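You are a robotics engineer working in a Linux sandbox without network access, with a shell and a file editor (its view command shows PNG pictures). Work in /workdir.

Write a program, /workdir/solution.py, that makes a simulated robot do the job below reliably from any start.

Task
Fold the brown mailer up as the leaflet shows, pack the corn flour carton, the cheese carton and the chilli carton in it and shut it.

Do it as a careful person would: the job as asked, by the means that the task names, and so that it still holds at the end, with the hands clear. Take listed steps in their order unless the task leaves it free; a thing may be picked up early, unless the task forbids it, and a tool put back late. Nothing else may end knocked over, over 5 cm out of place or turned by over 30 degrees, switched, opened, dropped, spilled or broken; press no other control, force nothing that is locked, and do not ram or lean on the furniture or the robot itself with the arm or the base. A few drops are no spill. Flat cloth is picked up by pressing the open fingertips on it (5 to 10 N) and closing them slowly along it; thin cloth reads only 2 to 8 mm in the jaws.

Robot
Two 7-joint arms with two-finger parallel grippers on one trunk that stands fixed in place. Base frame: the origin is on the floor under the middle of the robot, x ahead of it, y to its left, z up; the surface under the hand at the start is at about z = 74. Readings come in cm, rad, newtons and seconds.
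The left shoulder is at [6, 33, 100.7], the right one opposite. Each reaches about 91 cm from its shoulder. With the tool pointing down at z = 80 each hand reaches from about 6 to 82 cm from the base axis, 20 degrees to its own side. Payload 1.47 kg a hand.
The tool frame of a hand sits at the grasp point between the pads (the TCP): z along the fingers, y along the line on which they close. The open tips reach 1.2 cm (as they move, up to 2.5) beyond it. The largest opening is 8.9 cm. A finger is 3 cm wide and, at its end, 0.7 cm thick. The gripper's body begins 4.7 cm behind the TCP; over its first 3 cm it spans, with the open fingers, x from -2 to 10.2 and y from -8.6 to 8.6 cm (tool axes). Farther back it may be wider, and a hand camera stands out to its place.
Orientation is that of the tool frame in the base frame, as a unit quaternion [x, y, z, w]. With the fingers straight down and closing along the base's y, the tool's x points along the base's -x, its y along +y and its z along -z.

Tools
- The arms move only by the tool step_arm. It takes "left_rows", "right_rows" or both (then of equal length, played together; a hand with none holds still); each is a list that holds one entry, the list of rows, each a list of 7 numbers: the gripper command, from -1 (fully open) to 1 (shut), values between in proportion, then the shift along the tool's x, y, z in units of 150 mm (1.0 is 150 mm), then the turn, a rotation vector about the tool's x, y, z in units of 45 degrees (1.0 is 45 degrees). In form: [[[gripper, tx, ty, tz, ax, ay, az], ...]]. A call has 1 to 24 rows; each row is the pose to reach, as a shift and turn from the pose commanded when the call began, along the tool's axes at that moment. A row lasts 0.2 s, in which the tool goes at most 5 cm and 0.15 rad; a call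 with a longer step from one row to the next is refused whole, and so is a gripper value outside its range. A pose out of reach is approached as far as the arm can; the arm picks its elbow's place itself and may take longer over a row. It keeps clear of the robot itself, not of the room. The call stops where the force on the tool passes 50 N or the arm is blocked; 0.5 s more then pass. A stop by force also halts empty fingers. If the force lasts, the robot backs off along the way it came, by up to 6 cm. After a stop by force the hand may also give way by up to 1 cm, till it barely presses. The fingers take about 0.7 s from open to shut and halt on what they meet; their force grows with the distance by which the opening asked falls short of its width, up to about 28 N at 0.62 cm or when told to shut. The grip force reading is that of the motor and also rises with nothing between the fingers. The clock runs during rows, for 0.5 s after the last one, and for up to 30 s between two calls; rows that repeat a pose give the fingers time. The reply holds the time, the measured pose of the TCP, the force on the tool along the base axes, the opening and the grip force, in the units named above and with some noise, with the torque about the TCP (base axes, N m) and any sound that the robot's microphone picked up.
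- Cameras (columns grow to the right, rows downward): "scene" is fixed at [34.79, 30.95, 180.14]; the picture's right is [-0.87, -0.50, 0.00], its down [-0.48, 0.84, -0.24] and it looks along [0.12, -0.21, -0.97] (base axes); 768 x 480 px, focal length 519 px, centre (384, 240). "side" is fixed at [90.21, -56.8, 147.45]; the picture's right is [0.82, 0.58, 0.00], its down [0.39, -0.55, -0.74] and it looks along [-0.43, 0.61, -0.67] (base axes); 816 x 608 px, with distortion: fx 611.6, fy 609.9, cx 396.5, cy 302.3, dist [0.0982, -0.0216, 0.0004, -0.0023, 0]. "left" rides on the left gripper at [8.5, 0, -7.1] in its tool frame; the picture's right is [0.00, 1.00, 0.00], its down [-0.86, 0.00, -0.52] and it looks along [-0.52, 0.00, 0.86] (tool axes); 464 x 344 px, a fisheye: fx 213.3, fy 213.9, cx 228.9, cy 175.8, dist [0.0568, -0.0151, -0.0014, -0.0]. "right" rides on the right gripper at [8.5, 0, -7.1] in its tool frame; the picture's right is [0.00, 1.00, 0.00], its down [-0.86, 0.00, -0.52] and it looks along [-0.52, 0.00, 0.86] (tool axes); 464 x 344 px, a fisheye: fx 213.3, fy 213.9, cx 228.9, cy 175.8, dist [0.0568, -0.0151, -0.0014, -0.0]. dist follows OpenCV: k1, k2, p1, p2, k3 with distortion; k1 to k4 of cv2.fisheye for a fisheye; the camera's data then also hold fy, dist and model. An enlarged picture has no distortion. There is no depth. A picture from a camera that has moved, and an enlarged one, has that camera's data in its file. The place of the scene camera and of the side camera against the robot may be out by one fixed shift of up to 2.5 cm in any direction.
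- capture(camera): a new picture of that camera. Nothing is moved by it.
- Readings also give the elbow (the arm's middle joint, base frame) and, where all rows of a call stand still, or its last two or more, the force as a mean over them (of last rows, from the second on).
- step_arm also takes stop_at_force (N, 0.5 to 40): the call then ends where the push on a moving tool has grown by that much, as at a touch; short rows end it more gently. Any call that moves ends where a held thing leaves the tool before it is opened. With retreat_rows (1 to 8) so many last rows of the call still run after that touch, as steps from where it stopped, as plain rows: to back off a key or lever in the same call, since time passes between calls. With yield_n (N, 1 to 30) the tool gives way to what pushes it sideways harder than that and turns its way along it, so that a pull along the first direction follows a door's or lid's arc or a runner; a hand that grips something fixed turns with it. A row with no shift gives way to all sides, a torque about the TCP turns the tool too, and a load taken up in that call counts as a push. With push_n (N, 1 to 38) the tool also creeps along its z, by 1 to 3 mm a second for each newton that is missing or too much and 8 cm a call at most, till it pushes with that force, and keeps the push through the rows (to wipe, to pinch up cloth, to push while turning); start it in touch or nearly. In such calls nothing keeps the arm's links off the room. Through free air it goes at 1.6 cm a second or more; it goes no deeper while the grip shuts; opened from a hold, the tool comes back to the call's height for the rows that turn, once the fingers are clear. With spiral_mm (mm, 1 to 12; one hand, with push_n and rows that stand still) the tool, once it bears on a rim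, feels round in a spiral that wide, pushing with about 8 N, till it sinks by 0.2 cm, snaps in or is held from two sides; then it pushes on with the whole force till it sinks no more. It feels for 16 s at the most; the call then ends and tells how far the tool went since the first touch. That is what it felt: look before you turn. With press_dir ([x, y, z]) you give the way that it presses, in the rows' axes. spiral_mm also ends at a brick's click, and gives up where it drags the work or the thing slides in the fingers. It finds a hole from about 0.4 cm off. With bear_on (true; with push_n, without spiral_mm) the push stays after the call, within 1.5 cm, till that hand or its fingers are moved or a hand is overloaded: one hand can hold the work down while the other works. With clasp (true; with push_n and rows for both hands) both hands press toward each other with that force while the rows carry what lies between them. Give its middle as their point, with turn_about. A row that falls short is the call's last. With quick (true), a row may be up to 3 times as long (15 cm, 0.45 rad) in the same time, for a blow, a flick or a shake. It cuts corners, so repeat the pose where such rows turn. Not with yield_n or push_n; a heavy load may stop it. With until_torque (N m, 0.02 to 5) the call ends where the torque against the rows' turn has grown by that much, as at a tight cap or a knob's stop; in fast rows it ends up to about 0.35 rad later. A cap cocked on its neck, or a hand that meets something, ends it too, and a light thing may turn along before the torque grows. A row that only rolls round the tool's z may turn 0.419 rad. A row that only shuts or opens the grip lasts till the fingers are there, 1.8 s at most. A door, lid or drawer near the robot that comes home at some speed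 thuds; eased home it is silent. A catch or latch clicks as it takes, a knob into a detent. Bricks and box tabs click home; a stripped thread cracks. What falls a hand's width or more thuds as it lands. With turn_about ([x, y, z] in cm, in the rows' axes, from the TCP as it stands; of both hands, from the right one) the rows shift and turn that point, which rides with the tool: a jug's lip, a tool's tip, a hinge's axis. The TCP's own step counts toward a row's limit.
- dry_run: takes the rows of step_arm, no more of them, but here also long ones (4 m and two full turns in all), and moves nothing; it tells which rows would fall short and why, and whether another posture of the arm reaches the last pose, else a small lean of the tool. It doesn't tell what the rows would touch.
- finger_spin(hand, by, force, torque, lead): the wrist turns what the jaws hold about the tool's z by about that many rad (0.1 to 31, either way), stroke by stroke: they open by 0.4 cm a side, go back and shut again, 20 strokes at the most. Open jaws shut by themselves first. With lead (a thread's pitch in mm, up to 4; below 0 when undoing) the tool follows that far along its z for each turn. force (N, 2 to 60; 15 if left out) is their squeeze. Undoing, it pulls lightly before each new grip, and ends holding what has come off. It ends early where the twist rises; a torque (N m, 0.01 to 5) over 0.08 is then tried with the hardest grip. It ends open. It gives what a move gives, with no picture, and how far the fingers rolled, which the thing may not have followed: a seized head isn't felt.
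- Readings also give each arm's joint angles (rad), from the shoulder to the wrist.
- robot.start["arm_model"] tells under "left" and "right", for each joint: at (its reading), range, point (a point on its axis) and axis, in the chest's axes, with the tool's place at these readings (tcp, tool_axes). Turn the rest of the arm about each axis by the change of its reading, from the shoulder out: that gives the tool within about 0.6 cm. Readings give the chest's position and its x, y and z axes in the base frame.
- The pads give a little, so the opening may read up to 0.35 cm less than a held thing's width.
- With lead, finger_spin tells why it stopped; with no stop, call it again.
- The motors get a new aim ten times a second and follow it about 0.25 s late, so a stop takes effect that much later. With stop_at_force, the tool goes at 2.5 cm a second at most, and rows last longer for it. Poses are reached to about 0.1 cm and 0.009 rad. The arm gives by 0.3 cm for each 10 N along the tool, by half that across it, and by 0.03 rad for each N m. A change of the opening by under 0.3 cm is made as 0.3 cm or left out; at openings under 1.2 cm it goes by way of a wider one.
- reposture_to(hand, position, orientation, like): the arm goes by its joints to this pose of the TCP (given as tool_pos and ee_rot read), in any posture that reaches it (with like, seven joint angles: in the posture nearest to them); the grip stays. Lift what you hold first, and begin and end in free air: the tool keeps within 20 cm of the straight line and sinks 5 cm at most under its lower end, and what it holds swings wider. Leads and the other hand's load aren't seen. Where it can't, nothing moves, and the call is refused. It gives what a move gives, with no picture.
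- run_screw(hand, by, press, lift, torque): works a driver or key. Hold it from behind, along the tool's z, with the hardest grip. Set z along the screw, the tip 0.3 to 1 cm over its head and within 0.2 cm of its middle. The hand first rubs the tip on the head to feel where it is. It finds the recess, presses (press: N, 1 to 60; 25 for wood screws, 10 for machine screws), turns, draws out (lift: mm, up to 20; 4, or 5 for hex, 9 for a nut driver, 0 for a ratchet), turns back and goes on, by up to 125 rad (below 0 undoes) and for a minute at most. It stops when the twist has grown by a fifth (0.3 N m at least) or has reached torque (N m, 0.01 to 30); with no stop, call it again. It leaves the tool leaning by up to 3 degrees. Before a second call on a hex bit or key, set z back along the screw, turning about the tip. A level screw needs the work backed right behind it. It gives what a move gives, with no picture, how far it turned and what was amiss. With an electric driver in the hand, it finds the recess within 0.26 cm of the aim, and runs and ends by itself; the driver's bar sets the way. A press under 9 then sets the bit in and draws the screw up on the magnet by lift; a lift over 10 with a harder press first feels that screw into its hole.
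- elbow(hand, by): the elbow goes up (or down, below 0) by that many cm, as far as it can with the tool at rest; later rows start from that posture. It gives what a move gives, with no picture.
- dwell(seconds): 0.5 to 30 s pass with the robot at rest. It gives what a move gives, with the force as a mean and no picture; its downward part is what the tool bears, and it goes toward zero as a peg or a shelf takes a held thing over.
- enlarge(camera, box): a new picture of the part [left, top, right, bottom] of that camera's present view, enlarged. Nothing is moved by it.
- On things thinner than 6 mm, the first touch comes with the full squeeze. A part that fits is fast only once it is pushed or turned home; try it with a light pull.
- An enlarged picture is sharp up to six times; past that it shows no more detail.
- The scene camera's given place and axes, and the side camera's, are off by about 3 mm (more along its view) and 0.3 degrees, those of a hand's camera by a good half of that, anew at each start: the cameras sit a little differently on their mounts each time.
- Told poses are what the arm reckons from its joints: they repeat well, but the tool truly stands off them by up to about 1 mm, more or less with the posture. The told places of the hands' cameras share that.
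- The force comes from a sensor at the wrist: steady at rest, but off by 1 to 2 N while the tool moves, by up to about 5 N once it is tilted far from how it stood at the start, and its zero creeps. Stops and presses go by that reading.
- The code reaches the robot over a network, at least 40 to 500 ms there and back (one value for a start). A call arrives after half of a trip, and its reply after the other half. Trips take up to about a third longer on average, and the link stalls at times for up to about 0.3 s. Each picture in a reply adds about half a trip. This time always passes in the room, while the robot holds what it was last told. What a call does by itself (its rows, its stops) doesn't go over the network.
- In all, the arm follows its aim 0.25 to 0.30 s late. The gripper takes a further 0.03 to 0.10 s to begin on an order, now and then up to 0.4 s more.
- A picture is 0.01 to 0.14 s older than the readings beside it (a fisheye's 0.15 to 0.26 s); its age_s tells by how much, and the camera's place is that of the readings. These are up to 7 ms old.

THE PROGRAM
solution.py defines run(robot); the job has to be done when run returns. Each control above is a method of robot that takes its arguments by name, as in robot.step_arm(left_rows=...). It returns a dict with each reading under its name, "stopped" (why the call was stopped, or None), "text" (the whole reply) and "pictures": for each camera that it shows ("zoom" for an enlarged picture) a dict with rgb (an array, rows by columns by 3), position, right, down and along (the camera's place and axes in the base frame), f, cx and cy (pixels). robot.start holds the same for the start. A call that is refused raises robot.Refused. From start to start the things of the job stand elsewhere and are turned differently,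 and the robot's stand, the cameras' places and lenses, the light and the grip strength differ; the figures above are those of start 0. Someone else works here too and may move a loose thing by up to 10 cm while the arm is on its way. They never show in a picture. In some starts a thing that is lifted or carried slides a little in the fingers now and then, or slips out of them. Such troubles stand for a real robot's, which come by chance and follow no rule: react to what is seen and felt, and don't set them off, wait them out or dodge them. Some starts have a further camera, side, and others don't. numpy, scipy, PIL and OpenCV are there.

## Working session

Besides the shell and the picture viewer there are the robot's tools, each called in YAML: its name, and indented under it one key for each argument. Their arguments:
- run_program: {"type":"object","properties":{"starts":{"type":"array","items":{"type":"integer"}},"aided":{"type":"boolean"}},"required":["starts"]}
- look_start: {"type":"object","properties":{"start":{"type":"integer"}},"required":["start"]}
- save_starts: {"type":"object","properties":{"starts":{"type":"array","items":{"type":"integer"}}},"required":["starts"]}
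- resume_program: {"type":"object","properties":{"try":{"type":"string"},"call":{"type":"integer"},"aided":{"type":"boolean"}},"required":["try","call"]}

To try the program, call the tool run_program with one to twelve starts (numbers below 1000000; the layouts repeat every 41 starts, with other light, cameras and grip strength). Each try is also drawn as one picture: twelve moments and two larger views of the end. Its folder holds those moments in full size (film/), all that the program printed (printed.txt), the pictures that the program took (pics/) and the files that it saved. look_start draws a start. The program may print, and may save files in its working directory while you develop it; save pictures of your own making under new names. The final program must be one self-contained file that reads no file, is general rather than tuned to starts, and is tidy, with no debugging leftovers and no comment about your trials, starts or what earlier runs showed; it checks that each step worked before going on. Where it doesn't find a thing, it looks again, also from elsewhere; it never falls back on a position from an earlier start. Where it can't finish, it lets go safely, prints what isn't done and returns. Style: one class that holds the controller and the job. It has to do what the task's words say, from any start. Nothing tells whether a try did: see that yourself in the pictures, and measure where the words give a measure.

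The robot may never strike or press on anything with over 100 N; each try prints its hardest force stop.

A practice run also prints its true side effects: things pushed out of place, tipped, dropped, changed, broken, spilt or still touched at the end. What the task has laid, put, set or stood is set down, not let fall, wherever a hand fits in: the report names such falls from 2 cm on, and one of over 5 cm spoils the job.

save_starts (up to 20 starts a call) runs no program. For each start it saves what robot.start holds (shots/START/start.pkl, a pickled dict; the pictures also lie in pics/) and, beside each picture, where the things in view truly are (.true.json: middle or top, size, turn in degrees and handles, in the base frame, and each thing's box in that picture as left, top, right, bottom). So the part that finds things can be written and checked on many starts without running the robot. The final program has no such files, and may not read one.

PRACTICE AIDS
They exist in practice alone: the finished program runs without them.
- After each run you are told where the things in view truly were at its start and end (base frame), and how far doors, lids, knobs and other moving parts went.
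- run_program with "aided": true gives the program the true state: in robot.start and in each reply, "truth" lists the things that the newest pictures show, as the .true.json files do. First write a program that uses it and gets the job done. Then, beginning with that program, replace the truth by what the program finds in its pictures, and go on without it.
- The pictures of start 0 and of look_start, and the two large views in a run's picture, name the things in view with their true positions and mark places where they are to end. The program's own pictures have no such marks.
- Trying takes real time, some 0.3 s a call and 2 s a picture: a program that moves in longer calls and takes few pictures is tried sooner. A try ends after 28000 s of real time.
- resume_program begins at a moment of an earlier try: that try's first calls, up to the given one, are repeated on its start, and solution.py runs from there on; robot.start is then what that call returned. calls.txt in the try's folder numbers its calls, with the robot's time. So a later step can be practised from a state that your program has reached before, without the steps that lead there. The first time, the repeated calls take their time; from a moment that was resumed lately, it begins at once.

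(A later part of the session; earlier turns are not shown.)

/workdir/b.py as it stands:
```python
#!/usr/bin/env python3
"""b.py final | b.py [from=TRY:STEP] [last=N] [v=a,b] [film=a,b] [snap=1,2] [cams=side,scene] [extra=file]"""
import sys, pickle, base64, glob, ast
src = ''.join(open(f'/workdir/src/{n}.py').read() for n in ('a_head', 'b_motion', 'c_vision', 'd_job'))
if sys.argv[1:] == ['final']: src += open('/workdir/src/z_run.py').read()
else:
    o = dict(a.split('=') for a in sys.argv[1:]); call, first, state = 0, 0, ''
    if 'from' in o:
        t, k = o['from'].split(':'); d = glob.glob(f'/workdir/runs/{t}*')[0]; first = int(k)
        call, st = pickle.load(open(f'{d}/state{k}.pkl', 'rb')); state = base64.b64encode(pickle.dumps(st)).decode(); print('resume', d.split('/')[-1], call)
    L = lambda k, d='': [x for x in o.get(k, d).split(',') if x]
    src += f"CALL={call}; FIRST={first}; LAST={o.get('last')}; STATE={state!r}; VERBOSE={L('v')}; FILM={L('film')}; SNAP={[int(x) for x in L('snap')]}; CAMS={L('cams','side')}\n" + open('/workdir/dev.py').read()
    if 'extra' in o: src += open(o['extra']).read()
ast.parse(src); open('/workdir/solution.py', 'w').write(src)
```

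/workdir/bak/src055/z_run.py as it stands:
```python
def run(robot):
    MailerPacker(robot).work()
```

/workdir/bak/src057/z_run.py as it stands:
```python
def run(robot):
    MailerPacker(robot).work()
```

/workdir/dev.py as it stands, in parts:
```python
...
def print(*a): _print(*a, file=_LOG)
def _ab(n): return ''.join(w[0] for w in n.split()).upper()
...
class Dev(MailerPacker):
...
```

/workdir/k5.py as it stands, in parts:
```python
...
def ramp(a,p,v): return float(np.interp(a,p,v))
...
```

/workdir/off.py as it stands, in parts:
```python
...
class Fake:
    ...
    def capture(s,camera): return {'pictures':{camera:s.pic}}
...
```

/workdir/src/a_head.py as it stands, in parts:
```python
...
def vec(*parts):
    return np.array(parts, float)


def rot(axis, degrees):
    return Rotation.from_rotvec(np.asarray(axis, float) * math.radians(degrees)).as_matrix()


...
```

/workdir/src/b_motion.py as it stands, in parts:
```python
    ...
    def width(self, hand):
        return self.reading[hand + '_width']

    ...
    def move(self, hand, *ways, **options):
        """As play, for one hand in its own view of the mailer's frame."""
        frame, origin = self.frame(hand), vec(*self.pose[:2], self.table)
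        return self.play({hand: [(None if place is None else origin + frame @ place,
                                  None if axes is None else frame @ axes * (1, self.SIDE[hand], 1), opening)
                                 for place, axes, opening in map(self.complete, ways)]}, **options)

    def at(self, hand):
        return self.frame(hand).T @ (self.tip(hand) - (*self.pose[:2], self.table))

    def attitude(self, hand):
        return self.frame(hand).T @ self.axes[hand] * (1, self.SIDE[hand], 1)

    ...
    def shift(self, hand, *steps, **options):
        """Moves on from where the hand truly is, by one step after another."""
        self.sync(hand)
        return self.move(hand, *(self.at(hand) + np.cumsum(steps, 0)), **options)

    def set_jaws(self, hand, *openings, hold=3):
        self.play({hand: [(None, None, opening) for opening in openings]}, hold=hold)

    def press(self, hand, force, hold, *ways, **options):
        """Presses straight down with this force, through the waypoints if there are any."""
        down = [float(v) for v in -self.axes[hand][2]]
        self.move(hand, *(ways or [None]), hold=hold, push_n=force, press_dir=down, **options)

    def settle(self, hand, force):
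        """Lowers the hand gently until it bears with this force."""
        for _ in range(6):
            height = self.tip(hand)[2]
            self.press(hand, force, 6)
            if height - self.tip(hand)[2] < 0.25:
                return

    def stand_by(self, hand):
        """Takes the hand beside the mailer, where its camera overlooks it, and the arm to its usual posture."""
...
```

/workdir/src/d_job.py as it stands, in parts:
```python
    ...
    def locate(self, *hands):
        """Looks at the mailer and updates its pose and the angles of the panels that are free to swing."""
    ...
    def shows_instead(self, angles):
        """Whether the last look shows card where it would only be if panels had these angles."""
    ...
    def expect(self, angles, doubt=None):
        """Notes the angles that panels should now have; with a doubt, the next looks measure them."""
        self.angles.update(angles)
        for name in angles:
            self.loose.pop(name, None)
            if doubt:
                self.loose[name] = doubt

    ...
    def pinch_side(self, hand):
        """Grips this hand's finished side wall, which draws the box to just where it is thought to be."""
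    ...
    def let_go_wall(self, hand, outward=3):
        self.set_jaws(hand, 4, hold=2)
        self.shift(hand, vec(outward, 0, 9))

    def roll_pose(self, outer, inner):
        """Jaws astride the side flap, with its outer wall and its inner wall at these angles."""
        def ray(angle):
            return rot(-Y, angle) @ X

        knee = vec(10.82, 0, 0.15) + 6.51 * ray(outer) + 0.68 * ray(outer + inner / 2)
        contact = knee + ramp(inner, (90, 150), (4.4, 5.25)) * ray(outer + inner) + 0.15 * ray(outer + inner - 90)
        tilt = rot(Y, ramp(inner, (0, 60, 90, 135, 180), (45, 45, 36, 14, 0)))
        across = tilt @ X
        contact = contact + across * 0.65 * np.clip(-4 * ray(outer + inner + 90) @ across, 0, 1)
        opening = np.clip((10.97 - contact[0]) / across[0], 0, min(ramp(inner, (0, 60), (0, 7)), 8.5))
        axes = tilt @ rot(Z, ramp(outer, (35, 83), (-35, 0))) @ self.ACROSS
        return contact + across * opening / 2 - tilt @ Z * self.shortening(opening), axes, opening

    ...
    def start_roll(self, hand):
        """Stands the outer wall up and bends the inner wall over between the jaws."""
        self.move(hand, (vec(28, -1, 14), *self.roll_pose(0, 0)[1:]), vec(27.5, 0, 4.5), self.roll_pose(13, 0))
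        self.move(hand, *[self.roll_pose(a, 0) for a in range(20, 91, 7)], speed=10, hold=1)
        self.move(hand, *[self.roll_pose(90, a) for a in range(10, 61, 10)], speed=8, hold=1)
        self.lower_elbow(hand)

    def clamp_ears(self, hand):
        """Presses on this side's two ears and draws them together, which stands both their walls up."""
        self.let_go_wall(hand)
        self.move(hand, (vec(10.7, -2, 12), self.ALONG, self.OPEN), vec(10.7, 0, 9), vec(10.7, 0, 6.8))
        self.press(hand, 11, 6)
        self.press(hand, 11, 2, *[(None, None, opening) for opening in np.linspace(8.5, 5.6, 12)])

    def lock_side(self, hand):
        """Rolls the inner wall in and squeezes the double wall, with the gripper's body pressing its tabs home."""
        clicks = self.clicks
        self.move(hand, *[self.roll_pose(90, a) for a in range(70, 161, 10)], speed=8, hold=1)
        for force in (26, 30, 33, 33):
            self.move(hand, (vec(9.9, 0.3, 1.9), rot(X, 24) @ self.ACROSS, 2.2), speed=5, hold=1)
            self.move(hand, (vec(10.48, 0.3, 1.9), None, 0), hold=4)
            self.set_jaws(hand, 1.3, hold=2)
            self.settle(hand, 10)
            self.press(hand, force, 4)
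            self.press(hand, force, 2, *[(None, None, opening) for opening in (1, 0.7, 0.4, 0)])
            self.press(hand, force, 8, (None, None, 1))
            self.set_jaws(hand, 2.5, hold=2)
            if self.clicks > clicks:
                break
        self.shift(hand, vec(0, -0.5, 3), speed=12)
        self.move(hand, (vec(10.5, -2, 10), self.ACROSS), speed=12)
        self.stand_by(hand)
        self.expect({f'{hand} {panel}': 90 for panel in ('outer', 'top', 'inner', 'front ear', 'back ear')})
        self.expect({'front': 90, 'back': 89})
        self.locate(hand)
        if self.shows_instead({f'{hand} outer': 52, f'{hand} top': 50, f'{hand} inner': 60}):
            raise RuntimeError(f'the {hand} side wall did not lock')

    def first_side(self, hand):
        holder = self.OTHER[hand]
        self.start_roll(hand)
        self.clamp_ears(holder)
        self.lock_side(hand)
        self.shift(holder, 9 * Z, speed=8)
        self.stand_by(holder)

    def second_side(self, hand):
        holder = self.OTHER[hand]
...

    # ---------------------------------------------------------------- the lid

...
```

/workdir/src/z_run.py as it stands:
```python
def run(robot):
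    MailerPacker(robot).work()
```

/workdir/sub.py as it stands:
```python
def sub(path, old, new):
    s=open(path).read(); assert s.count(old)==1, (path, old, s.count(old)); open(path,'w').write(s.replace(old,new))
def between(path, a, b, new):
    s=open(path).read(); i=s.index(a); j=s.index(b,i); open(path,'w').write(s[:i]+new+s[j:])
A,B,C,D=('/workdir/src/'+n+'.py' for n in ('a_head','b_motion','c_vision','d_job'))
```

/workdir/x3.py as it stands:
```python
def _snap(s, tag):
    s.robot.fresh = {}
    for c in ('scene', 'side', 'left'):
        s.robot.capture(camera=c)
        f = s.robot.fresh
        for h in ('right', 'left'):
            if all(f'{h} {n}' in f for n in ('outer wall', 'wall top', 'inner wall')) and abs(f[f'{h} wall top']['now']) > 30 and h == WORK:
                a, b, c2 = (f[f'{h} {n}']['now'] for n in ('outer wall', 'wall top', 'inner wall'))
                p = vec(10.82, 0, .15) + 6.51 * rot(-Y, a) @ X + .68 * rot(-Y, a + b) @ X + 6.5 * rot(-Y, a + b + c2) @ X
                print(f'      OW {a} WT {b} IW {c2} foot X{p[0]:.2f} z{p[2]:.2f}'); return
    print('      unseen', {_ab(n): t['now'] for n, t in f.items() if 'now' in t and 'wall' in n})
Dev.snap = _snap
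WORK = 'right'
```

run_program:
  starts: [8]
  aided: true

```text
start 8: the program ran to its end; ended at 72 s after 81 calls; force stops 1, the hardest at 54 N; side effects: none; picture: runs/059_start8/film.png
truly, at the start (base frame, cm): brown mailer middle [45.7, 7.2, 74.1], turned -52.0 degrees; corn flour carton middle [48.2, 50.8, 75.0], turned 64.0 degrees; brown mailer inside top [46.0, 7.4, 74.3], turned -52.0 degrees; cheese carton middle [50.1, -28.1, 74.9], turned 129.0 degrees; chilli carton middle [64.9, -16.7, 74.9], turned 27.0 degrees; brown mailer left lid wing middle [53.6, 28.5, 74.1], turned to 0.0 degrees (shut 90.0, open 0.0); brown mailer tuck flap middle [68.1, 24.4, 74.1], turned to -0.0 degrees (shut 90.0, open 0.0); brown mailer lid middle [60.9, 18.8, 74.1], turned to -0.0 degrees (shut 90.0, open 0.0); brown mailer left back ear middle [45.1, 23.6, 74.1], turned to 0.0 degrees (shut 90.0, open 0.0); brown mailer back wall middle [53.4, 13.1, 74.1], turned to -0.0 degrees (shut 90.0, open 0.0); brown mailer right front ear middle [46.3, -9.2, 74.1], turned to -0.0 degrees (shut 90.0, open 0.0); brown mailer left outer wall middle [37.1, 18.3, 74.1], turned to 0.0 degrees (shut 90.0, open 0.0); brown mailer right wall top middle [56.5, -6.8, 74.1], turned to 0.0 degrees (shut 90.0, open 0.0); brown mailer right lid wing middle [68.4, 9.3, 74.1], turned to 0.0 degrees (shut 90.0, open 0.0); brown mailer right outer wall middle [54.3, -4.0, 74.1], turned to 0.0 degrees (shut 90.0, open 0.0); brown mailer right inner wall middle [58.7, -9.6, 74.1], turned to 0.0 degrees (shut 90.0, open 0.0)
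truly, at the end (base frame, cm): brown mailer middle [45.8, 7.4, 74.2], turned -52.0 degrees; brown mailer inside top [46.1, 7.7, 74.3], turned -52.0 degrees; cheese carton middle [50.1, -26.9, 74.9], turned 128.0 degrees; chilli carton middle [64.9, -16.7, 74.9], turned 27.0 degrees; brown mailer right front ear middle [46.4, -9.0, 74.2], turned to -0.0 degrees (shut 90.0, open 0.0); brown mailer front wall middle [38.1, 1.6, 74.2], turned to -0.0 degrees (shut 90.0, open 0.0); brown mailer back wall middle [53.4, 13.3, 74.2], turned to 0.0 degrees (shut 90.0, open 0.0); brown mailer left outer wall middle [37.2, 18.6, 74.2], turned to -0.0 degrees (shut 90.0, open 0.0); brown mailer right outer wall middle [54.4, -3.7, 74.2], turned to 0.0 degrees (shut 90.0, open 0.0); brown mailer right wall top middle [56.6, -6.6, 74.2], turned to -0.0 degrees (shut 90.0, open 0.0); brown mailer left front ear middle [30.1, 12.2, 74.2], turned to 0.0 degrees (shut 90.0, open 0.0); brown mailer left back ear middle [45.2, 23.8, 74.2], turned to 0.0 degrees (shut 90.0, open 0.0); brown mailer right back ear middle [61.5, 2.6, 74.2], turned to 0.0 degrees (shut 90.0, open 0.0); brown mailer right inner wall middle [58.7, -9.4, 74.2], turned to -0.0 degrees (shut 90.0, open 0.0); brown mailer left wall top middle [35.0, 21.5, 74.2], turned to -0.0 degrees (shut 90.0, open 0.0); brown mailer lid middle [61.0, 19.1, 74.2], turned to 0.0 degrees (shut 90.0, open 0.0)
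truly, parts that move: brown mailer left lid wing turns from 90 (shut) to 0 (open) degrees: 0 at the start, 0 to 0 on the way, 0 at the end; brown mailer tuck flap turns from 90 (shut) to 0 (open) degrees: -0 at the start, -0 to -0 on the way, -0 at the end; brown mailer lid turns from 90 (shut) to 0 (open) degrees: -0 at the start, -0 to -0 on the way, 0 at the end; brown mailer left back ear turns from 90 (shut) to 0 (open) degrees: 0 at the start, 0 to 0 on the way, 0 at the end; brown mailer back wall turns from 90 (shut) to 0 (open) degrees: -0 at the start, -0 to -0 on the way, 0 at the end; brown mailer right front ear turns from 90 (shut) to 0 (open) degrees: -0 at the start, -0 to -0 on the way, -0 at the end; brown mailer left outer wall turns from 90 (shut) to 0 (open) degrees: 0 at the start, 0 to 0 on the way, -0 at the end; brown mailer right wall top turns from 90 (shut) to 0 (open) degrees: 0 at the start, 0 to 0 on the way, -0 at the end
```

resume_program:
  try: "058_start13"
  call: 228
  aided: true

```text
start 13: the program ran to its end; ended at 585 s after 58 calls; force stops 0; side effects: none; picture: runs/060_start13/film.png
truly, at the start (base frame, cm): brown mailer middle [54.9, 18.2, 74.1], turned 120.0 degrees; corn flour carton middle [52.8, 45.7, 75.0], turned -44.0 degrees; brown mailer inside top [54.5, 18.0, 74.3], turned 120.0 degrees; cheese carton middle [48.8, -28.0, 74.9], turned 76.0 degrees; chilli carton middle [62.0, -14.3, 74.9], turned 51.0 degrees; brown mailer left lid wing middle [44.2, -1.8, 74.1], turned to 0.0 degrees (shut 90.0, open 0.0); brown mailer right back ear middle [40.0, 25.1, 74.1], turned to 0.0 degrees (shut 90.0, open 0.0); brown mailer tuck flap middle [30.3, 4.2, 74.1], turned to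 -0.0 degrees (shut 90.0, open 0.0); brown mailer lid middle [38.2, 8.7, 74.1], turned to 0.0 degrees (shut 90.0, open 0.0); brown mailer right lid wing middle [32.1, 19.2, 74.1], turned to 0.0 degrees (shut 90.0, open 0.0); brown mailer back wall middle [46.5, 13.4, 74.1], turned to -0.0 degrees (shut 90.0, open 0.0); brown mailer right outer wall middle [47.9, 30.5, 74.1], turned to 0.0 degrees (shut 90.0, open 0.0); brown mailer left back ear middle [53.2, 1.9, 74.1], turned to 0.0 degrees (shut 90.0, open 0.0); brown mailer right wall top middle [46.1, 33.6, 74.1], turned to 0.0 degrees (shut 90.0, open 0.0); brown mailer right inner wall middle [44.3, 36.7, 74.1], turned to 0.0 degrees (shut 90.0, open 0.0); brown mailer right front ear middle [56.5, 34.6, 74.1], turned to -0.0 degrees (shut 90.0, open 0.0)
truly, at the end (base frame, cm): brown mailer middle [46.2, -2.6, 74.1], turned -90.0 degrees; corn flour carton middle [53.9, 46.9, 75.0], turned -160.0 degrees; brown mailer inside top [46.6, -2.6, 74.3], turned -90.0 degrees; cheese carton middle [48.2, -38.9, 74.9], turned 160.0 degrees; chilli carton middle [62.0, -39.0, 74.9], turned 160.0 degrees; brown mailer left inner wall middle [46.3, 17.2, 79.4], turned to 1.2 degrees (shut 90.0, open 0.0); brown mailer left lid wing middle [53.4, 9.5, 87.0], turned to -1.0 degrees (shut 90.0, open 0.0); brown mailer right lid wing middle [53.2, -14.7, 87.0], turned to 1.2 degrees (shut 90.0, open 0.0); brown mailer left wall top middle [46.3, 14.2, 77.6], turned to 1.2 degrees (shut 90.0, open 0.0); brown mailer right wall top middle [46.2, -13.1, 80.7], turned to 90.0 degrees (shut 90.0, open 0.0); brown mailer left outer wall middle [46.3, 11.1, 75.8], turned to 29.7 degrees (shut 90.0, open 0.0); brown mailer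 left front ear middle [42.7, 8.1, 77.3], turned to 86.1 degrees (shut 90.0, open 0.0); brown mailer right outer wall middle [46.2, -13.4, 77.4], turned to 89.6 degrees (shut 90.0, open 0.0); brown mailer left back ear middle [50.0, 8.4, 77.4], turned to 80.3 degrees (shut 90.0, open 0.0); brown mailer right inner wall middle [46.2, -12.7, 77.4], turned to 89.4 degrees (shut 90.0, open 0.0); brown mailer tuck flap middle [53.9, -2.6, 96.0], turned to 0.0 degrees (shut 90.0, open 0.0)
truly, parts that move: brown mailer left lid wing turns from 90 (shut) to 0 (open) degrees: 0 at the start, -1 to 5 on the way, -1 at the end; brown mailer right back ear turns from 90 (shut) to 0 (open) degrees: 0 at the start, -3.9 to 157.5 on the way, 89.5 at the end; brown mailer tuck flap turns from 90 (shut) to 0 (open) degrees: -0 at the start, -0 to -0 on the way, 0 at the end; brown mailer lid turns from 90 (shut) to 0 (open) degrees: 0 at the start, -2.2 to 14.1 on the way, -1 at the end; brown mailer right lid wing turns from 90 (shut) to 0 (open) degrees: 0 at the start, -0.8 to 7.3 on the way, 1.2 at the end; brown mailer back wall turns from 90 (shut) to 0 (open) degrees: -0 at the start, -0 to 137.4 on the way, 87.4 at the end; brown mailer right outer wall turns from 90 (shut) to 0 (open) degrees: 0 at the start, 0 to 96.7 on the way, 89.6 at the end; brown mailer left back ear turns from 90 (shut) to 0 (open) degrees: 0 at the start, -4.1 to 166.1 on the way, 80.3 at the end
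```

```bash
cd /workdir; sed -e 's/l:\[.*r:/r:/' runs/060_start13/log.txt | paste -sd' ' | sed 's/   #/\n#/g; s/  */ /g' | cut -c1-170
```

```text
9 rolling the right side wall #228 t=0 real=0 
#238 lock_side:982 r:[9.6 0. 1.7] F[-1.7 -0.6 0.9] w2.76 OW 90.0 WT 67.7 IW 96.2 foot X8.39 z0.67 
#240 lock_side:984 r:[9.9 0.3 1.9] F[-1.4 -0.8 0.2] w2.31 OW 89.8 WT 66.7 IW 102.8 foot X9.01 z0.54 
#242 lock_side:985 r:[10.5 0.3 1.9] F[-5.8 0.4 -0.2] w0.92 OW 90.1 WT 67.2 IW 112.8 foot X10.19 z0.42 
#244 lock_side:986 r:[10.5 0.3 1.9] F[-1.6 0.4 0. ] w1.36 OW 89.9 WT 65.8 IW 111.5 foot X9.89 z0.45 
#246 lock_side:987 r:[10.1 0.1 1.5] F[ 0.8 -2.8 10.1] w1.33 OW 90.0 WT 68.4 IW 108.7 foot X9.86 z0.42 
#248 lock_side:987 r:[10.1 0.1 1.5] F[ 0.5 -2.1 9.5] w1.33 OW 89.9 WT 68.8 IW 108.3 foot X9.86 z0.42 
#250 lock_side:988 r:[10. 0.1 1.4] F[ 4.7 -7.1 26.2] w1.33 OW 89.9 WT 69.8 IW 107.3 foot X9.85 z0.40 
#252 lock_side:989 r:[10.2 0.1 1.4] F[ 5.5 -7.7 27.1] w0.96 OW 90.0 WT 69.8 IW 110.2 foot X10.18 z0.39 
#254 lock_side:990 r:[10.1 0.2 1.4] F[ 3.4 -5.3 25.3] w1.04 OW 89.8 WT 71.0 IW 108.0 foot X10.06 z0.39 
#256 lock_side:991 r:[10.1 0.2 1.4] F[-0.3 0.2 1.1] w2.56 OW 89.8 WT 66.9 IW 104.6 foot X9.23 z0.50 
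#258 lock_side:984 r:[9.9 0.3 1.9] F[ 6.4 -2.7 16.5] w2.16 OW 89.9 WT 69.9 IW 103.2 foot X9.40 z0.44 
#260 lock_side:985 r:[10.5 0.3 1.9] F[-3. -1.6 14.9] w0.92 OW 90.0 WT 69.4 IW 110.7 foot X10.19 z0.40 
#262 lock_side:986 r:[10.2 0.3 1.6] F[-0.9 -1.8 1.4] w1.36 OW 90.0 WT 68.2 IW 109.6 foot X9.94 z0.42 
#264 lock_side:987 r:[10.1 0.4 1.6] F[ 2. -2.9 9.7] w1.36 OW 89.9 WT 69.2 IW 108.8 foot X9.96 z0.41 
#266 lock_side:988 r:[10.1 0.3 1.5] F[ 6. -7.7 29.9] w1.33 OW 89.9 WT 69.8 IW 108.2 foot X9.96 z0.40 
#268 lock_side:989 r:[10.1 0.3 1.5] F[ 5.4 -6.4 30. ] w0.96 OW 90.0 WT 69.9 IW 110.1 foot X10.18 z0.39 
#270 lock_side:990 r:[10. 0.4 1.3] F[ 4.2 -6.6 30.2] w1.04 ['heard: click, click'] OW 90.2 WT 91.5 IW 88.9 foot X10.19 z0.14 
#272 lock_side:991 r:[10. 0.4 1.3] F[-0.1 0.2 0.6] w2.44 OW 89.6 WT 90.0 IW 89.3 foot X10.06 z0.17 
#274 lock_side:994 r:[10.2 -0.2 3.2] F[-0.4 -0.1 0.1] w2.44 OW 89.6 WT 90.0 IW 89.3 foot X10.06 z0.17 
#276 lock_side:995 r:[10.5 -2. 10. ] F[-0.3 0.8 0. ] w2.44 OW 89.6 WT 90.0 IW 89.3 foot X10.06 z0.17 
#278 lock_side:996 r:[26. -3. 22.] F[-0.5 0.1 0.3] w0.0 unseen {'LOW': 30.6, 'LWT': 1.2, 'LIW': 1.2, 'FW': 91.2, 'BW': 87.4, 'RIW': 89.3, 'RWT': 90.0} loc#283 err -0.1,0.
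```

```bash
cd /workdir; cat > /tmp/e.py <<'EOF'
import sys; sys.path.insert(0,'/workdir')
from sub import *
sub(D, "(4.4, 5.25))", "(4.4, 5.55))")
between(D, "        for force in (26, 30, 33, 33):", "        self.shift(hand, vec(0, -0.5, 3), speed=12)", '''        for force in (18, 24, 30, 33):
            self.move(hand, (vec(9.9, 0, 1.5), self.ACROSS, 2.2), (vec(10.48, 0, 1.8), None, 0), speed=4, hold=4)
            self.set_jaws(hand, 1.35, hold=2)
            self.move(hand, (vec(10.48, 0.3, 2), rot(X, 24) @ self.ACROSS), speed=5, hold=1)
            self.settle(hand, 10)
            self.press(hand, force, 4)
            if self.clicks == clicks:
                top, axes = self.at(hand) * (1, 1, 0) + 6.9 * Z, self.attitude(hand)
                rocked = [(top + rot(Y, -a) @ (self.at(hand) - top), rot(Y, -a) @ axes) for a in (*range(1, 8), 4, 0)]
                self.press(hand, force, 2, *rocked)
            self.set_jaws(hand, 2.5, hold=2)
            if self.clicks > clicks:
                break
''')
EOF
python3 /tmp/e.py; cat >> x3.py <<'EOF'
_second = Dev.second_side
def second(s, hand):
    global WORK
    WORK = hand; _second(s, hand)
Dev.second_side = second
EOF
sed -i "s/for c in ('scene', 'side', 'left'):/for c in ('scene', 'side', s.OTHER[WORK]):/" x3.py
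cat > lf.sh <<'EOF'
#!/bin/bash
grep -v "^  loc\|instead" runs/$1*/log.txt | paste -sd' ' | sed 's/   #/\n#/g; s/  */ /g' | awk '{print}' | python3 -c "
import sys,re
for l in sys.stdin:
    ms=re.findall(r'[lr]:\[[^]]*\] F\[[^]]*\] w\S+',l)
    if len(ms)==2: l=l.replace(ms[0] if float(ms[0].split('[')[1].split()[2].strip(']'))>float(ms[1].split('[')[1].split()[2].strip(']')) else ms[1],'')
    print(re.sub(' +',' ',l.strip().replace('lock_side',''))[:150])"
EOF
chmod +x lf.sh; ./b.py from=058_start13:9 last=11 v=lock_side film=lock_side extra=x3.py
```

```text
resume 058_start13 228
```

resume_program:
  try: "058_start13"
  call: 228
  aided: true

```text
start 13: the program ran to its end; ended at 623 s after 89 calls; force stops 0; side effects: tb box right side is still touched; tb box right inner is still touched; picture: runs/061_start13/film.png
truly, at the start (base frame, cm): brown mailer middle [54.9, 18.2, 74.1], turned 120.0 degrees; corn flour carton middle [52.8, 45.7, 75.0], turned -44.0 degrees; brown mailer inside top [54.5, 18.0, 74.3], turned 120.0 degrees; cheese carton middle [48.8, -28.0, 74.9], turned 76.0 degrees; chilli carton middle [62.0, -14.3, 74.9], turned 51.0 degrees; brown mailer left lid wing middle [44.2, -1.8, 74.1], turned to 0.0 degrees (shut 90.0, open 0.0); brown mailer right back ear middle [40.0, 25.1, 74.1], turned to 0.0 degrees (shut 90.0, open 0.0); brown mailer tuck flap middle [30.3, 4.2, 74.1], turned to -0.0 degrees (shut 90.0, open 0.0); brown mailer lid middle [38.2, 8.7, 74.1], turned to 0.0 degrees (shut 90.0, open 0.0); brown mailer right lid wing middle [32.1, 19.2, 74.1], turned to 0.0 degrees (shut 90.0, open 0.0); brown mailer back wall middle [46.5, 13.4, 74.1], turned to -0.0 degrees (shut 90.0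, open 0.0); brown mailer right outer wall middle [47.9, 30.5, 74.1], turned to 0.0 degrees (shut 90.0, open 0.0); brown mailer left back ear middle [53.2, 1.9, 74.1], turned to 0.0 degrees (shut 90.0, open 0.0); brown mailer right wall top middle [46.1, 33.6, 74.1], turned to 0.0 degrees (shut 90.0, open 0.0); brown mailer right inner wall middle [44.3, 36.7, 74.1], turned to 0.0 degrees (shut 90.0, open 0.0); brown mailer right front ear middle [56.5, 34.6, 74.1], turned to -0.0 degrees (shut 90.0, open 0.0)
truly, at the end (base frame, cm): brown mailer middle [42.9, -20.8, 97.7], turned -88.0 degrees; corn flour carton middle [53.9, 46.9, 75.0], turned -160.0 degrees; brown mailer inside top [43.3, -20.7, 97.8], turned -88.0 degrees; cheese carton middle [48.2, -38.9, 74.9], turned 160.0 degrees; chilli carton middle [62.0, -39.0, 74.9], turned 160.0 degrees; brown mailer right wall top middle [43.9, -28.5, 107.6], turned to 52.8 degrees (shut 90.0, open 0.0); brown mailer right inner wall middle [43.6, -28.2, 104.5], turned to 109.2 degrees (shut 90.0, open 0.0); brown mailer right outer wall middle [43.6, -29.9, 104.5], turned to 89.3 degrees (shut 90.0, open 0.0); brown mailer right front ear middle [39.7, -29.5, 104.9], turned to 89.5 degrees (shut 90.0, open 0.0); brown mailer right back ear middle [47.6, -29.4, 104.1], turned to 89.5 degrees (shut 90.0, open 0.0); brown mailer left inner wall middle [41.9, -1.7, 88.7], turned to -1.0 degrees (shut 90.0, open 0.0); brown mailer right lid wing middle [52.6, -27.8, 112.9], turned to 1.2 degrees (shut 90.0, open 0.0); brown mailer front wall middle [36.4, -19.7, 101.4], turned to 82.5 degrees (shut 90.0, open 0.0); brown mailer left wall top middle [42.1, -4.7, 90.6], turned to -1.4 degrees (shut 90.0, open 0.0);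 brown mailer back wall middle [50.0, -19.6, 100.1], turned to 82.5 degrees (shut 90.0, open 0.0); brown mailer lid middle [52.2, -16.4, 108.7], turned to -0.9 degrees (shut 90.0, open 0.0)
truly, parts that move: brown mailer left lid wing turns from 90 (shut) to 0 (open) degrees: 0 at the start, -0.8 to 1.4 on the way, -0.8 at the end; brown mailer right back ear turns from 90 (shut) to 0 (open) degrees: 0 at the start, 0 to 108.3 on the way, 89.5 at the end; brown mailer tuck flap turns from 90 (shut) to 0 (open) degrees: -0 at the start, -0 to -0 on the way, -0 at the end; brown mailer lid turns from 90 (shut) to 0 (open) degrees: 0 at the start, -0.9 to 0 on the way, -0.9 at the end; brown mailer right lid wing turns from 90 (shut) to 0 (open) degrees: 0 at the start, 0 to 1.3 on the way, 1.2 at the end; brown mailer back wall turns from 90 (shut) to 0 (open) degrees: -0 at the start, -0 to 82.7 on the way, 82.5 at the end; brown mailer right outer wall turns from 90 (shut) to 0 (open) degrees: 0 at the start, 0 to 96.9 on the way, 89.3 at the end; brown mailer left back ear turns from 90 (shut) to 0 (open) degrees: 0 at the start, 0 to 86.1 on the way, 34 at the end
```

```bash
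cd /workdir; ./lf.sh 061
```

```text
9 rolling the right side wall #228 t=0 real=0
#238 :982 r:[9.5 0. 1.5] F[-1.4 -0.5 0.9] w2.83 OW 88.7 WT 71.6 IW 91.3 foot X8.28 z0.72
#240 :984 r:[10.5 -0. 1.8] F[-4.4 0.1 -1.5] w0.92 OW 90.0 WT 69.0 IW 111.1 foot X10.20 z0.40
#242 :985 r:[10.5 -0. 1.8] F[-2. 0.4 0.6] w1.36 OW 90.0 WT 67.8 IW 110.8 foot X10.03 z0.42
#244 :986 r:[10.5 0.3 2. ] F[-1.3 0.5 0.4] w1.36 OW 90.0 WT 66.2 IW 112.1 foot X10.00 z0.44
#246 :987 r:[10.4 0.3 1.5] F[ 0.6 -1.2 9.9] w1.36 OW 90.0 WT 68.0 IW 110.5 foot X10.02 z0.42
#248 :987 r:[10.4 0.3 1.5] F[ 0.5 -1. 10. ] w1.36 OW 89.9 WT 68.8 IW 109.7 foot X10.02 z0.41
#250 :988 r:[10.3 0.3 1.4] F[ 1.6 -3.8 18.1] w1.33 OW 89.9 WT 69.5 IW 109.0 foot X10.01 z0.40
#252 :992 r:[10.1 0.3 1.5] F[-1.6 -2.1 17.4] w1.33 OW 89.9 WT 69.5 IW 109.4 foot X10.06 z0.40
#254 :993 r:[10.1 0.3 1.5] F[-0.6 -0.1 1. ] w2.56 OW 89.4 WT 64.8 IW 105.0 foot X9.06 z0.57
#256 :984 r:[10.5 -0.2 1.1] F[-5.7 -0.3 0.2] w0.92 OW 90.1 WT 66.1 IW 113.8 foot X10.19 z0.43
#258 :985 r:[10.5 -0.2 1.1] F[-1.5 0.1 0.6] w1.33 OW 90.0 WT 65.4 IW 112.3 foot X9.94 z0.45
#260 :986 r:[10.5 0.3 2. ] F[-1.1 -0.7 0.7] w1.36 OW 90.1 WT 64.6 IW 114.1 foot X10.06 z0.45
#262 :987 r:[10.6 0.4 1.5] F[ 0.5 -3.4 10.1] w1.33 OW 90.4 WT 68.7 IW 110.3 foot X10.07 z0.40
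#264 :987 r:[10.6 0.4 1.5] F[ 0.5 -3.2 10.3] w1.33 OW 90.3 WT 68.6 IW 110.3 foot X10.06 z0.41
#266 :988 r:[10.6 0.4 1.4] F[ 4.7 -6.6 23.2] w1.33 OW 90.4 WT 68.9 IW 110.0 foot X10.06 z0.40
#268 :992 r:[10.4 0.4 1.4] F[ 1.5 -5.3 23.8] w1.36 OW 89.9 WT 69.6 IW 109.4 foot X10.07 z0.40
#270 :993 r:[10.4 0.4 1.4] F[-0.4 0.2 1.2] w2.48 OW 89.8 WT 64.4 IW 106.1 foot X9.14 z0.55
#272 :984 r:[10.6 -0.1 1. ] F[-5.1 -0.3 -0.8] w0.92 OW 90.1 WT 67.1 IW 112.9 foot X10.19 z0.42
#274 :985 r:[10.6 -0.1 1. ] F[-1.8 -0.1 0.3] w1.33 OW 90.0 WT 66.2 IW 111.5 foot X9.94 z0.44
#276 :986 r:[10.5 0.3 2. ] F[-2.2 0. 0.1] w1.36 OW 90.0 WT 64.6 IW 113.0 foot X9.93 z0.46
#278 :987 r:[10.7 0.5 1.5] F[ 0.7 -2.7 10.1] w1.33 OW 90.3 WT 68.9 IW 109.5 foot X10.00 z0.40
#280 :987 r:[10.7 0.5 1.5] F[ 0.8 -2.7 10. ] w1.33 OW 90.3 WT 68.9 IW 109.5 foot X10.00 z0.40
#282 :988 r:[10.5 0.4 1.4] F[ 5.3 -7.4 30.2] w1.33 OW 90.4 WT 69.2 IW 109.2 foot X10.00 z0.40
#284 :992 r:[10.5 0.5 1.4] F[ 4.1 -6.9 30.2] w1.33 OW 90.4 WT 69.1 IW 109.3 foot X10.00 z0.40
#286 :993 r:[10.5 0.5 1.4] F[-0.3 0.3 1.4] w2.48 OW 90.1 WT 65.3 IW 106.1 foot X9.23 z0.51
#288 :984 r:[10.5 -0.2 0.7] F[-4.1 -0.5 -0.5] w0.92 OW 90.1 WT 67.9 IW 112.1 foot X10.19 z0.41
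#290 :985 r:[10.5 -0.2 0.7] F[-1.6 -0.1 0.2] w1.33 OW 90.1 WT 66.4 IW 112.6 foot X10.08 z0.43
#292 :986 r:[10.5 0.3 2. ] F[-2. -0.8 0. ] w1.36 OW 90.1 WT 64.4 IW 113.7 foot X9.99 z0.46
#294 :987 r:[10.6 0.4 1.5] F[-0.8 -2.6 9.4] w1.33 OW 89.9 WT 69.3 IW 108.8 foot X9.97 z0.41
#296 :987 r:[10.6 0.4 1.5] F[-0.5 -2.5 9.9] w1.33 OW 90.0 WT 69.3 IW 108.8 foot X9.97 z0.40
#298 :988 r:[10.5 0.4 1.4] F[ 4.6 -8.6 31. ] w1.33 OW 90.4 WT 69.3 IW 108.8 foot X9.97 z0.40
#300 :992 r:[10.4 0.4 1.4] F[ 4.8 -7.4 32.8] w1.33 OW 90.4 WT 69.3 IW 108.9 foot X9.98 z0.40
#302 :993 r:[10.4 0.4 1.4] F[-0.4 0.3 1.5] w2.48 OW 90.2 WT 65.3 IW 105.7 foot X9.18 z0.52
#304 :996 r:[10.6 -0.2 3.2] F[-1.6 0.3 -0.4] w2.48 OW 89.5 WT 62.7 IW 107.8 foot X9.15 z0.58
#306 :997 l:[10.5 0.2 3.6] F[-2.2 -1.1 3.4] w5.76 OW 89.1 WT 56.4 IW 104.8 foot X8.17 z0.92
#309 :998 r:[26. -3. 22.] F[ 0.4 0.3 -0.7] w0.92 ['HELD-LEFT'] OW 90.4 WT 60.1 IW 119.5 foot X10.18 z0.49 FAILED RuntimeError('the right side wall did
```

```bash
cd /workdir; cat > x4.py <<'EOF'
def look(s, hand, tag):
    s.robot.fresh = {}
    for c in ('side', 'scene'):
        s.robot.capture(camera=c); f = s.robot.fresh
        if 'front wall' in f and ('back wall' in f or 'lid' in f and c == 'scene'): break
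    print(f'  {tag} {s.at(hand)} F{s.force(hand)} w{s.width(hand)}', ' '.join(f"{_ab(n)}={f[n]['now']:.0f}" for n in ('front wall', 'back wall', 'left front ear', 'left back ear', 'right front ear', 'right back ear', 'left outer wall') if n in f))
def first_side(s, hand):
    h = s.OTHER[hand]
    s.start_roll(hand); s.let_go_wall(h); look(s, h, 'free')
    for force, y0, w1 in ((6, 0.6, 4.4), (8, 0.6, 4.4), (4, 0.6, 3.5), (11, 0, 5.6)):
        print('variant', force, y0, w1)
        s.move(h, (vec(10.7, -2, 12), s.ALONG, s.OPEN), vec(10.7, y0, 9), vec(10.7, y0, 6.8))
        s.press(h, force, 6); look(s, h, 'on')
        ws = np.linspace(8.5, w1, 12)
        for part in (ws[:4], ws[4:8], ws[8:]):
            s.press(h, force, 2, *[(s.at(h) * (0, 0, 1) + vec(10.7, ramp(w, (5.6, 8.9), (0, y0)), 0), None, w) for w in part]); look(s, h, 'cl')
        s.shift(h, 9 * Z, speed=8); look(s, h, 'off')
Dev.first_side = first_side
EOF
./b.py from=058_start13:9 last=10 extra=x4.py; grep -h "lock_side:982" runs/058_start*/full.txt | grep "| r" | cut -c1-110
```

```text
resume 058_start13 228
   #185 lock_side:982 l:[10.5  0.3  5. ] F[ 0.2 -1.9 12.5] w5.8 r:[9.6 0.  1.7] F[-0.3  0.   1.9] w2.81  | r46
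   #238 lock_side:982 l:[10.4  0.1  4.7] F[ 0.4 -2.9 11. ] w5.8 r:[9.6 0.  1.7] F[-1.7 -0.5  0.8] w2.76  | r46
   #161 lock_side:982 l:[10.5  0.3  4.9] F[ 0.2 -0.9 11.6] w5.81 r:[ 9.6 -0.   1.7] F[-1.3 -0.9 -0.1] w2.75  |
   #189 lock_side:982 l:[10.4  0.5  4.9] F[ 1.1 -0.2 11. ] w5.84 r:[ 9.6 -0.   1.7] F[-1.2 -0.3  1.5] w2.81  |
```

resume_program:
  try: "058_start13"
  call: 228
  aided: true

```text
start 13: the program ran to its end; ended at 540 s after 73 calls; force stops 0; side effects: tb box right inner is still touched; picture: runs/062_start13/film.png
truly, at the start (base frame, cm): brown mailer middle [54.9, 18.2, 74.1], turned 120.0 degrees; corn flour carton middle [52.8, 45.7, 75.0], turned -44.0 degrees; brown mailer inside top [54.5, 18.0, 74.3], turned 120.0 degrees; cheese carton middle [48.8, -28.0, 74.9], turned 76.0 degrees; chilli carton middle [62.0, -14.3, 74.9], turned 51.0 degrees; brown mailer left lid wing middle [44.2, -1.8, 74.1], turned to 0.0 degrees (shut 90.0, open 0.0); brown mailer right back ear middle [40.0, 25.1, 74.1], turned to 0.0 degrees (shut 90.0, open 0.0); brown mailer tuck flap middle [30.3, 4.2, 74.1], turned to -0.0 degrees (shut 90.0, open 0.0); brown mailer lid middle [38.2, 8.7, 74.1], turned to 0.0 degrees (shut 90.0, open 0.0); brown mailer right lid wing middle [32.1, 19.2, 74.1], turned to 0.0 degrees (shut 90.0, open 0.0); brown mailer back wall middle [46.5, 13.4, 74.1], turned to -0.0 degrees (shut 90.0, open 0.0); brown mailer right outer wall middle [47.9, 30.5, 74.1], turned to 0.0 degrees (shut 90.0, open 0.0); brown mailer left back ear middle [53.2, 1.9, 74.1], turned to 0.0 degrees (shut 90.0, open 0.0); brown mailer right wall top middle [46.1, 33.6, 74.1], turned to 0.0 degrees (shut 90.0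, open 0.0); brown mailer right inner wall middle [44.3, 36.7, 74.1], turned to 0.0 degrees (shut 90.0, open 0.0); brown mailer right front ear middle [56.5, 34.6, 74.1], turned to -0.0 degrees (shut 90.0, open 0.0)
truly, at the end (base frame, cm): brown mailer middle [46.1, -0.8, 74.1], turned -90.0 degrees; corn flour carton middle [53.9, 46.9, 75.0], turned -160.0 degrees; brown mailer inside top [46.5, -0.8, 74.3], turned -90.0 degrees; chilli carton middle [62.0, -39.0, 74.9], turned 160.0 degrees; brown mailer right wall top middle [46.1, -11.4, 81.0], turned to 29.8 degrees (shut 90.0, open 0.0); brown mailer right inner wall middle [46.1, -9.5, 83.9], turned to 5.0 degrees (shut 90.0, open 0.0); brown mailer right outer wall middle [46.1, -11.6, 77.4], turned to 89.8 degrees (shut 90.0, open 0.0); brown mailer right front ear middle [41.5, -11.1, 78.0], turned to 92.2 degrees (shut 90.0, open 0.0); brown mailer right back ear middle [50.5, -11.2, 77.9], turned to 91.7 degrees (shut 90.0, open 0.0); brown mailer left front ear middle [41.6, 9.8, 78.0], turned to 87.9 degrees (shut 90.0, open 0.0); brown mailer left back ear middle [50.6, 9.9, 77.9], turned to 85.1 degrees (shut 90.0, open 0.0); brown mailer right lid wing middle [55.8, -12.9, 86.6], turned to 1.2 degrees (shut 90.0, open 0.0); brown mailer left outer wall middle [46.1, 12.6, 76.2], turned to 38.4 degrees (shut 90.0, open 0.0); brown mailer left wall top middle [46.1, 15.4, 78.4], turned to 1.2 degrees (shut 90.0, open 0.0); brown mailer left lid wing middle [55.9, 11.3, 86.5], turned to 0.5 degrees (shut 90.0, open 0.0); brown mailer left inner wall middle [46.2, 18.1, 80.7], turned to 1.2 degrees (shut 90.0, open 0.0)
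truly, parts that move: brown mailer left lid wing turns from 90 (shut) to 0 (open) degrees: 0 at the start, 0 to 1.4 on the way, 0.5 at the end; brown mailer right back ear turns from 90 (shut) to 0 (open) degrees: 0 at the start, 0 to 110.9 on the way, 91.7 at the end; brown mailer tuck flap turns from 90 (shut) to 0 (open) degrees: -0 at the start, -0 to -0 on the way, 0 at the end; brown mailer lid turns from 90 (shut) to 0 (open) degrees: 0 at the start, -0.9 to 0 on the way, -0.9 at the end; brown mailer right lid wing turns from 90 (shut) to 0 (open) degrees: 0 at the start, 0 to 1.3 on the way, 1.2 at the end; brown mailer back wall turns from 90 (shut) to 0 (open) degrees: -0 at the start, -0 to 63.3 on the way, 63 at the end; brown mailer right outer wall turns from 90 (shut) to 0 (open) degrees: 0 at the start, 0 to 96.8 on the way, 89.8 at the end; brown mailer left back ear turns from 90 (shut) to 0 (open) degrees: 0 at the start, 0 to 87.7 on the way, 85.1 at the end
```

```bash
cd /workdir; cat runs/062*/log.txt | cut -c1-150
```

```text
9 rolling the right side wall #228 t=0 real=0
  free [ 8.6 -7.  12. ] F[ 0.4 -0.1  0.2] w4.0 FW=71 BW=63 LFE=88 RFE=111 RBE=107
variant 6 0.6 4.4
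  on [10.6  0.8  5.6] F[ 0.7 -0.4  5.1] w8.96 LFE=88 LBE=86 RFE=109 RBE=108 LOW=42
  cl [10.6  0.4  5.9] F[-0.1  0.4  6. ] w7.32 LFE=88 LBE=86 RFE=110 RBE=111 LOW=42
  cl [10.7 -0.   5.9] F[0.1 0.3 5.3] w5.8 LFE=87 LBE=85 RFE=101 RBE=110 LOW=42
  cl [10.7  0.   5.8] F[ 0.2 -0.3  5.7] w4.39 LFE=87 LBE=84 RFE=90 RBE=90 LOW=42
  off [10.8 -0.2 14.5] F[0.1 0.  0. ] w4.36 LFE=87 RFE=90 RBE=90
variant 8 0.6 4.4
  on [10.6  0.8  5.2] F[1.6 0.5 7.7] w8.96 LFE=89 LBE=86 RFE=90 RBE=92 LOW=42
  cl [10.6  0.4  5.6] F[0.1 0.3 8.2] w7.44 LFE=90 LBE=88 RFE=90 RBE=90 LOW=42
  cl [10.7  0.1  5.8] F[-0.3  1.2  8.1] w5.84 LFE=88 LBE=86 RFE=90 RBE=90 LOW=42
  cl [10.7 -0.3  5.9] F[-0.9 -2.4  8.1] w4.49 LFE=88 LBE=85 RFE=90 RBE=90 LOW=42
  off [10.9 -0.4 14.6] F[0.4 0.1 0. ] w4.36 LFE=87 RFE=90 RBE=90
variant 4 0.6 3.5
  on [10.7  0.6  5.5] F[0.1 0.3 0. ] w8.88 LFE=87 LBE=85 RFE=90 RBE=92 LOW=41
  cl [10.6  0.5  5.8] F[0.6 1.5 4.7] w7.09 LFE=88 LBE=87 RFE=90 RBE=90 LOW=41
   #276 first_side:1286 l:[10.7 -0.   6. ] F[0.7 0.2 5.5] w5.28 ['HELD-LEFT']
  cl [10.7 -0.   6. ] F[0.7 0.2 5.5] w5.28 LFE=86 LBE=85 RFE=90 RBE=90 LOW=41
  cl [10.7 -0.1  6. ] F[ 1.  -1.6  3.9] w3.52 LFE=88 LBE=85 RFE=90 RBE=90 LOW=38
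  off [10.7 -0.1 15. ] F[0.3 0.5 0.1] w3.48 LFE=88 RFE=90 RBE=90
variant 11 0 5.6
  on [10.7  0.1  3.4] F[ 0.7  0.2 -0.1] w8.88 LFE=88 LBE=85 RFE=90 RBE=91 LOW=38
  cl [10.7 -0.   0.8] F[ 0.7  0.  -0.3] w7.64 LFE=88 LBE=85 RFE=91 RBE=91 LOW=38
  cl [10.6  0.1 -0.3] F[ 3.1 -2.3 11. ] w6.76 FW=78 LFE=88 LBE=85 RFE=92 RBE=91 LOW=38
  cl [10.6  0.  -0.1] F[ 0.4 -2.6 10.1] w5.72 FW=78 LFE=88 LBE=85 RFE=93 RBE=92 LOW=38
   #299 first_side:1287 l:[10.6  0.   8.9] F[0.4 0.5 0.1] w5.56 ['HELD-LEFT']
  off [10.6  0.   8.9] F[0.4 0.5 0.1] w5.56 LFE=88 LBE=85 RFE=92 RBE=92 LOW=38
DONE #301 t=539 real=160
```

```bash
cd /workdir; cat > /tmp/e.py <<'EOF'
import sys; sys.path.insert(0,'/workdir')
from sub import *
between(D, "    def clamp_ears(self", "    # ---------------------------------------------------------------- the lid", '''    def clamp_ears(self, hand):
        """Rests the fingertips on this side's two ears and draws them together, which stands both their walls up."""
        self.move(hand, (vec(10.7, -2, 12), self.ALONG, self.OPEN), vec(10.7, 0.6, 9), vec(10.7, 0.6, 6.6))
        self.press(hand, 6, 6)
        self.press(hand, 7, 2, *[(vec(10.7, ramp(opening, (5.6, 8.9), (0, 0.6)), self.at(hand)[2]), None, opening)
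                                 for opening in np.linspace(8.5, 4.4, 15)])

    def lock_side(self, hand):
        """Rolls the inner wall in and squeezes the double wall, with the gripper's body pressing its tabs home.

        Returns whether they clicked; if not, the jaws are astride the half rolled flap again.
        """
        clicks = self.clicks
        self.move(hand, *[self.roll_pose(90, a) for a in range(70, 161, 10)], speed=8, hold=1)
        self.move(hand, (vec(9.9, 0, 1.5), None, 2.2), (vec(10.48, 0, 1.8), None, 0), speed=4, hold=4)
        self.set_jaws(hand, 1.35, hold=2)
        self.move(hand, (vec(10.48, 0.3, 2), rot(X, 24) @ self.ACROSS), speed=5, hold=1)
        self.settle(hand, 10)
        for force in (22, 28, 31, 33):
            self.press(hand, force, 4, (None, None, 1.35))
            self.press(hand, force, 2, *[(None, None, opening) for opening in (1, 0.7, 0.4, 0)])
            self.press(hand, force, 8, (None, None, 1))
            if self.clicks > clicks:
                break
        self.set_jaws(hand, 2.5, hold=2)
        self.shift(hand, vec(0, -0.3, 1.8), speed=8)
        if self.clicks == clicks:
            self.move(hand, *[self.roll_pose(90, a) for a in range(150, 59, -15)], speed=8, hold=1)
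        return self.clicks > clicks

    def leave_side(self, hand):
        self.move(hand, vec(10.5, -0.5, 4), (vec(10.5, -2, 10), self.ACROSS), speed=12)
        self.stand_by(hand)
        self.expect({f'{hand} {panel}': 90 for panel in ('outer', 'top', 'inner', 'front ear', 'back ear')})
        self.expect({'front': 90, 'back': 89})
        self.locate(hand)
        if self.shows_instead({f'{hand} outer': 52, f'{hand} top': 50, f'{hand} inner': 60}):
            raise RuntimeError(f'the {hand} side wall came undone')

    def first_side(self, hand):
        holder = self.OTHER[hand]
        self.start_roll(hand)
        self.let_go_wall(holder)
        for _ in range(4):
            self.clamp_ears(holder)
            locked = self.lock_side(hand)
            self.shift(holder, 9 * Z, speed=8)
            if locked:
                self.stand_by(holder)
                return self.leave_side(hand)
        raise RuntimeError(f'the {hand} side wall did not lock')

    def second_side(self, hand):
        holder = self.OTHER[hand]
        self.expect({f'{hand} outer': 35}, 10)
        self.pinch_side(holder)
        self.start_roll(hand)
        if not any(self.lock_side(hand) for _ in range(4)):
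            raise RuntimeError(f'the {hand} side wall did not lock')
        self.leave_side(hand)
        self.let_go_wall(holder, 0)
        self.stand_by(holder)

''')
sub(D, """            locked = self.lock_side(hand)
            self.shift(holder, 9 * Z, speed=8)
            if locked:
                self.stand_by(holder)
                return self.leave_side(hand)
        raise RuntimeError(f'the {hand} side wall did not lock')
""", """            if self.lock_side(hand):
                break
            self.shift(holder, 6 * Z, speed=8)
        else:
            raise RuntimeError(f'the {hand} side wall did not lock')
        self.leave_side(hand)
        self.shift(holder, 9 * Z, speed=8)
        self.stand_by(holder)
""")
EOF
python3 /tmp/e.py; cat > x3.py <<'EOF'
def _snap(s, tag):
    s.robot.fresh = {}; o = ''; h = WORK
    for c in ('scene', 'side', s.OTHER[WORK]):
        s.robot.capture(camera=c); f = s.robot.fresh
        if all(f'{h} {n}' in f for n in ('outer wall', 'wall top', 'inner wall')):
            a, b, c2 = (f[f'{h} {n}']['now'] for n in ('outer wall', 'wall top', 'inner wall'))
            p = vec(10.82, 0, .15) + 6.51 * rot(-Y, a) @ X + .68 * rot(-Y, a + b) @ X + 6.5 * rot(-Y, a + b + c2) @ X
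            o = f'OW {a} WT {b} IW {c2} foot X{p[0]:.2f} z{p[2]:.2f}'; break
    for e in ('left', 'right'):
        if f'{e} front ear' in f and f'{e} back ear' in f:
            a, b = f[f'{e} front ear']['centre'], f[f'{e} back ear']['centre']; o += f' ears d{b[0] - a[0]:.1f} z{a[2] - 74:.1f},{b[2] - 74:.1f}'; break
    print('      ', o, *[f"{_ab(n)}{f[n]['now']:.0f}" for n in ('front wall', 'back wall') if n in f])
Dev.snap = _snap
WORK = 'right'
_second = Dev.second_side
def second(s, hand):
    global WORK
    WORK = hand; _second(s, hand)
Dev.second_side = second
EOF
./b.py from=058_start13:9 last=11 v=lock_side,clamp_ears film=lock_side extra=x3.py
```

```text
resume 058_start13 228
```

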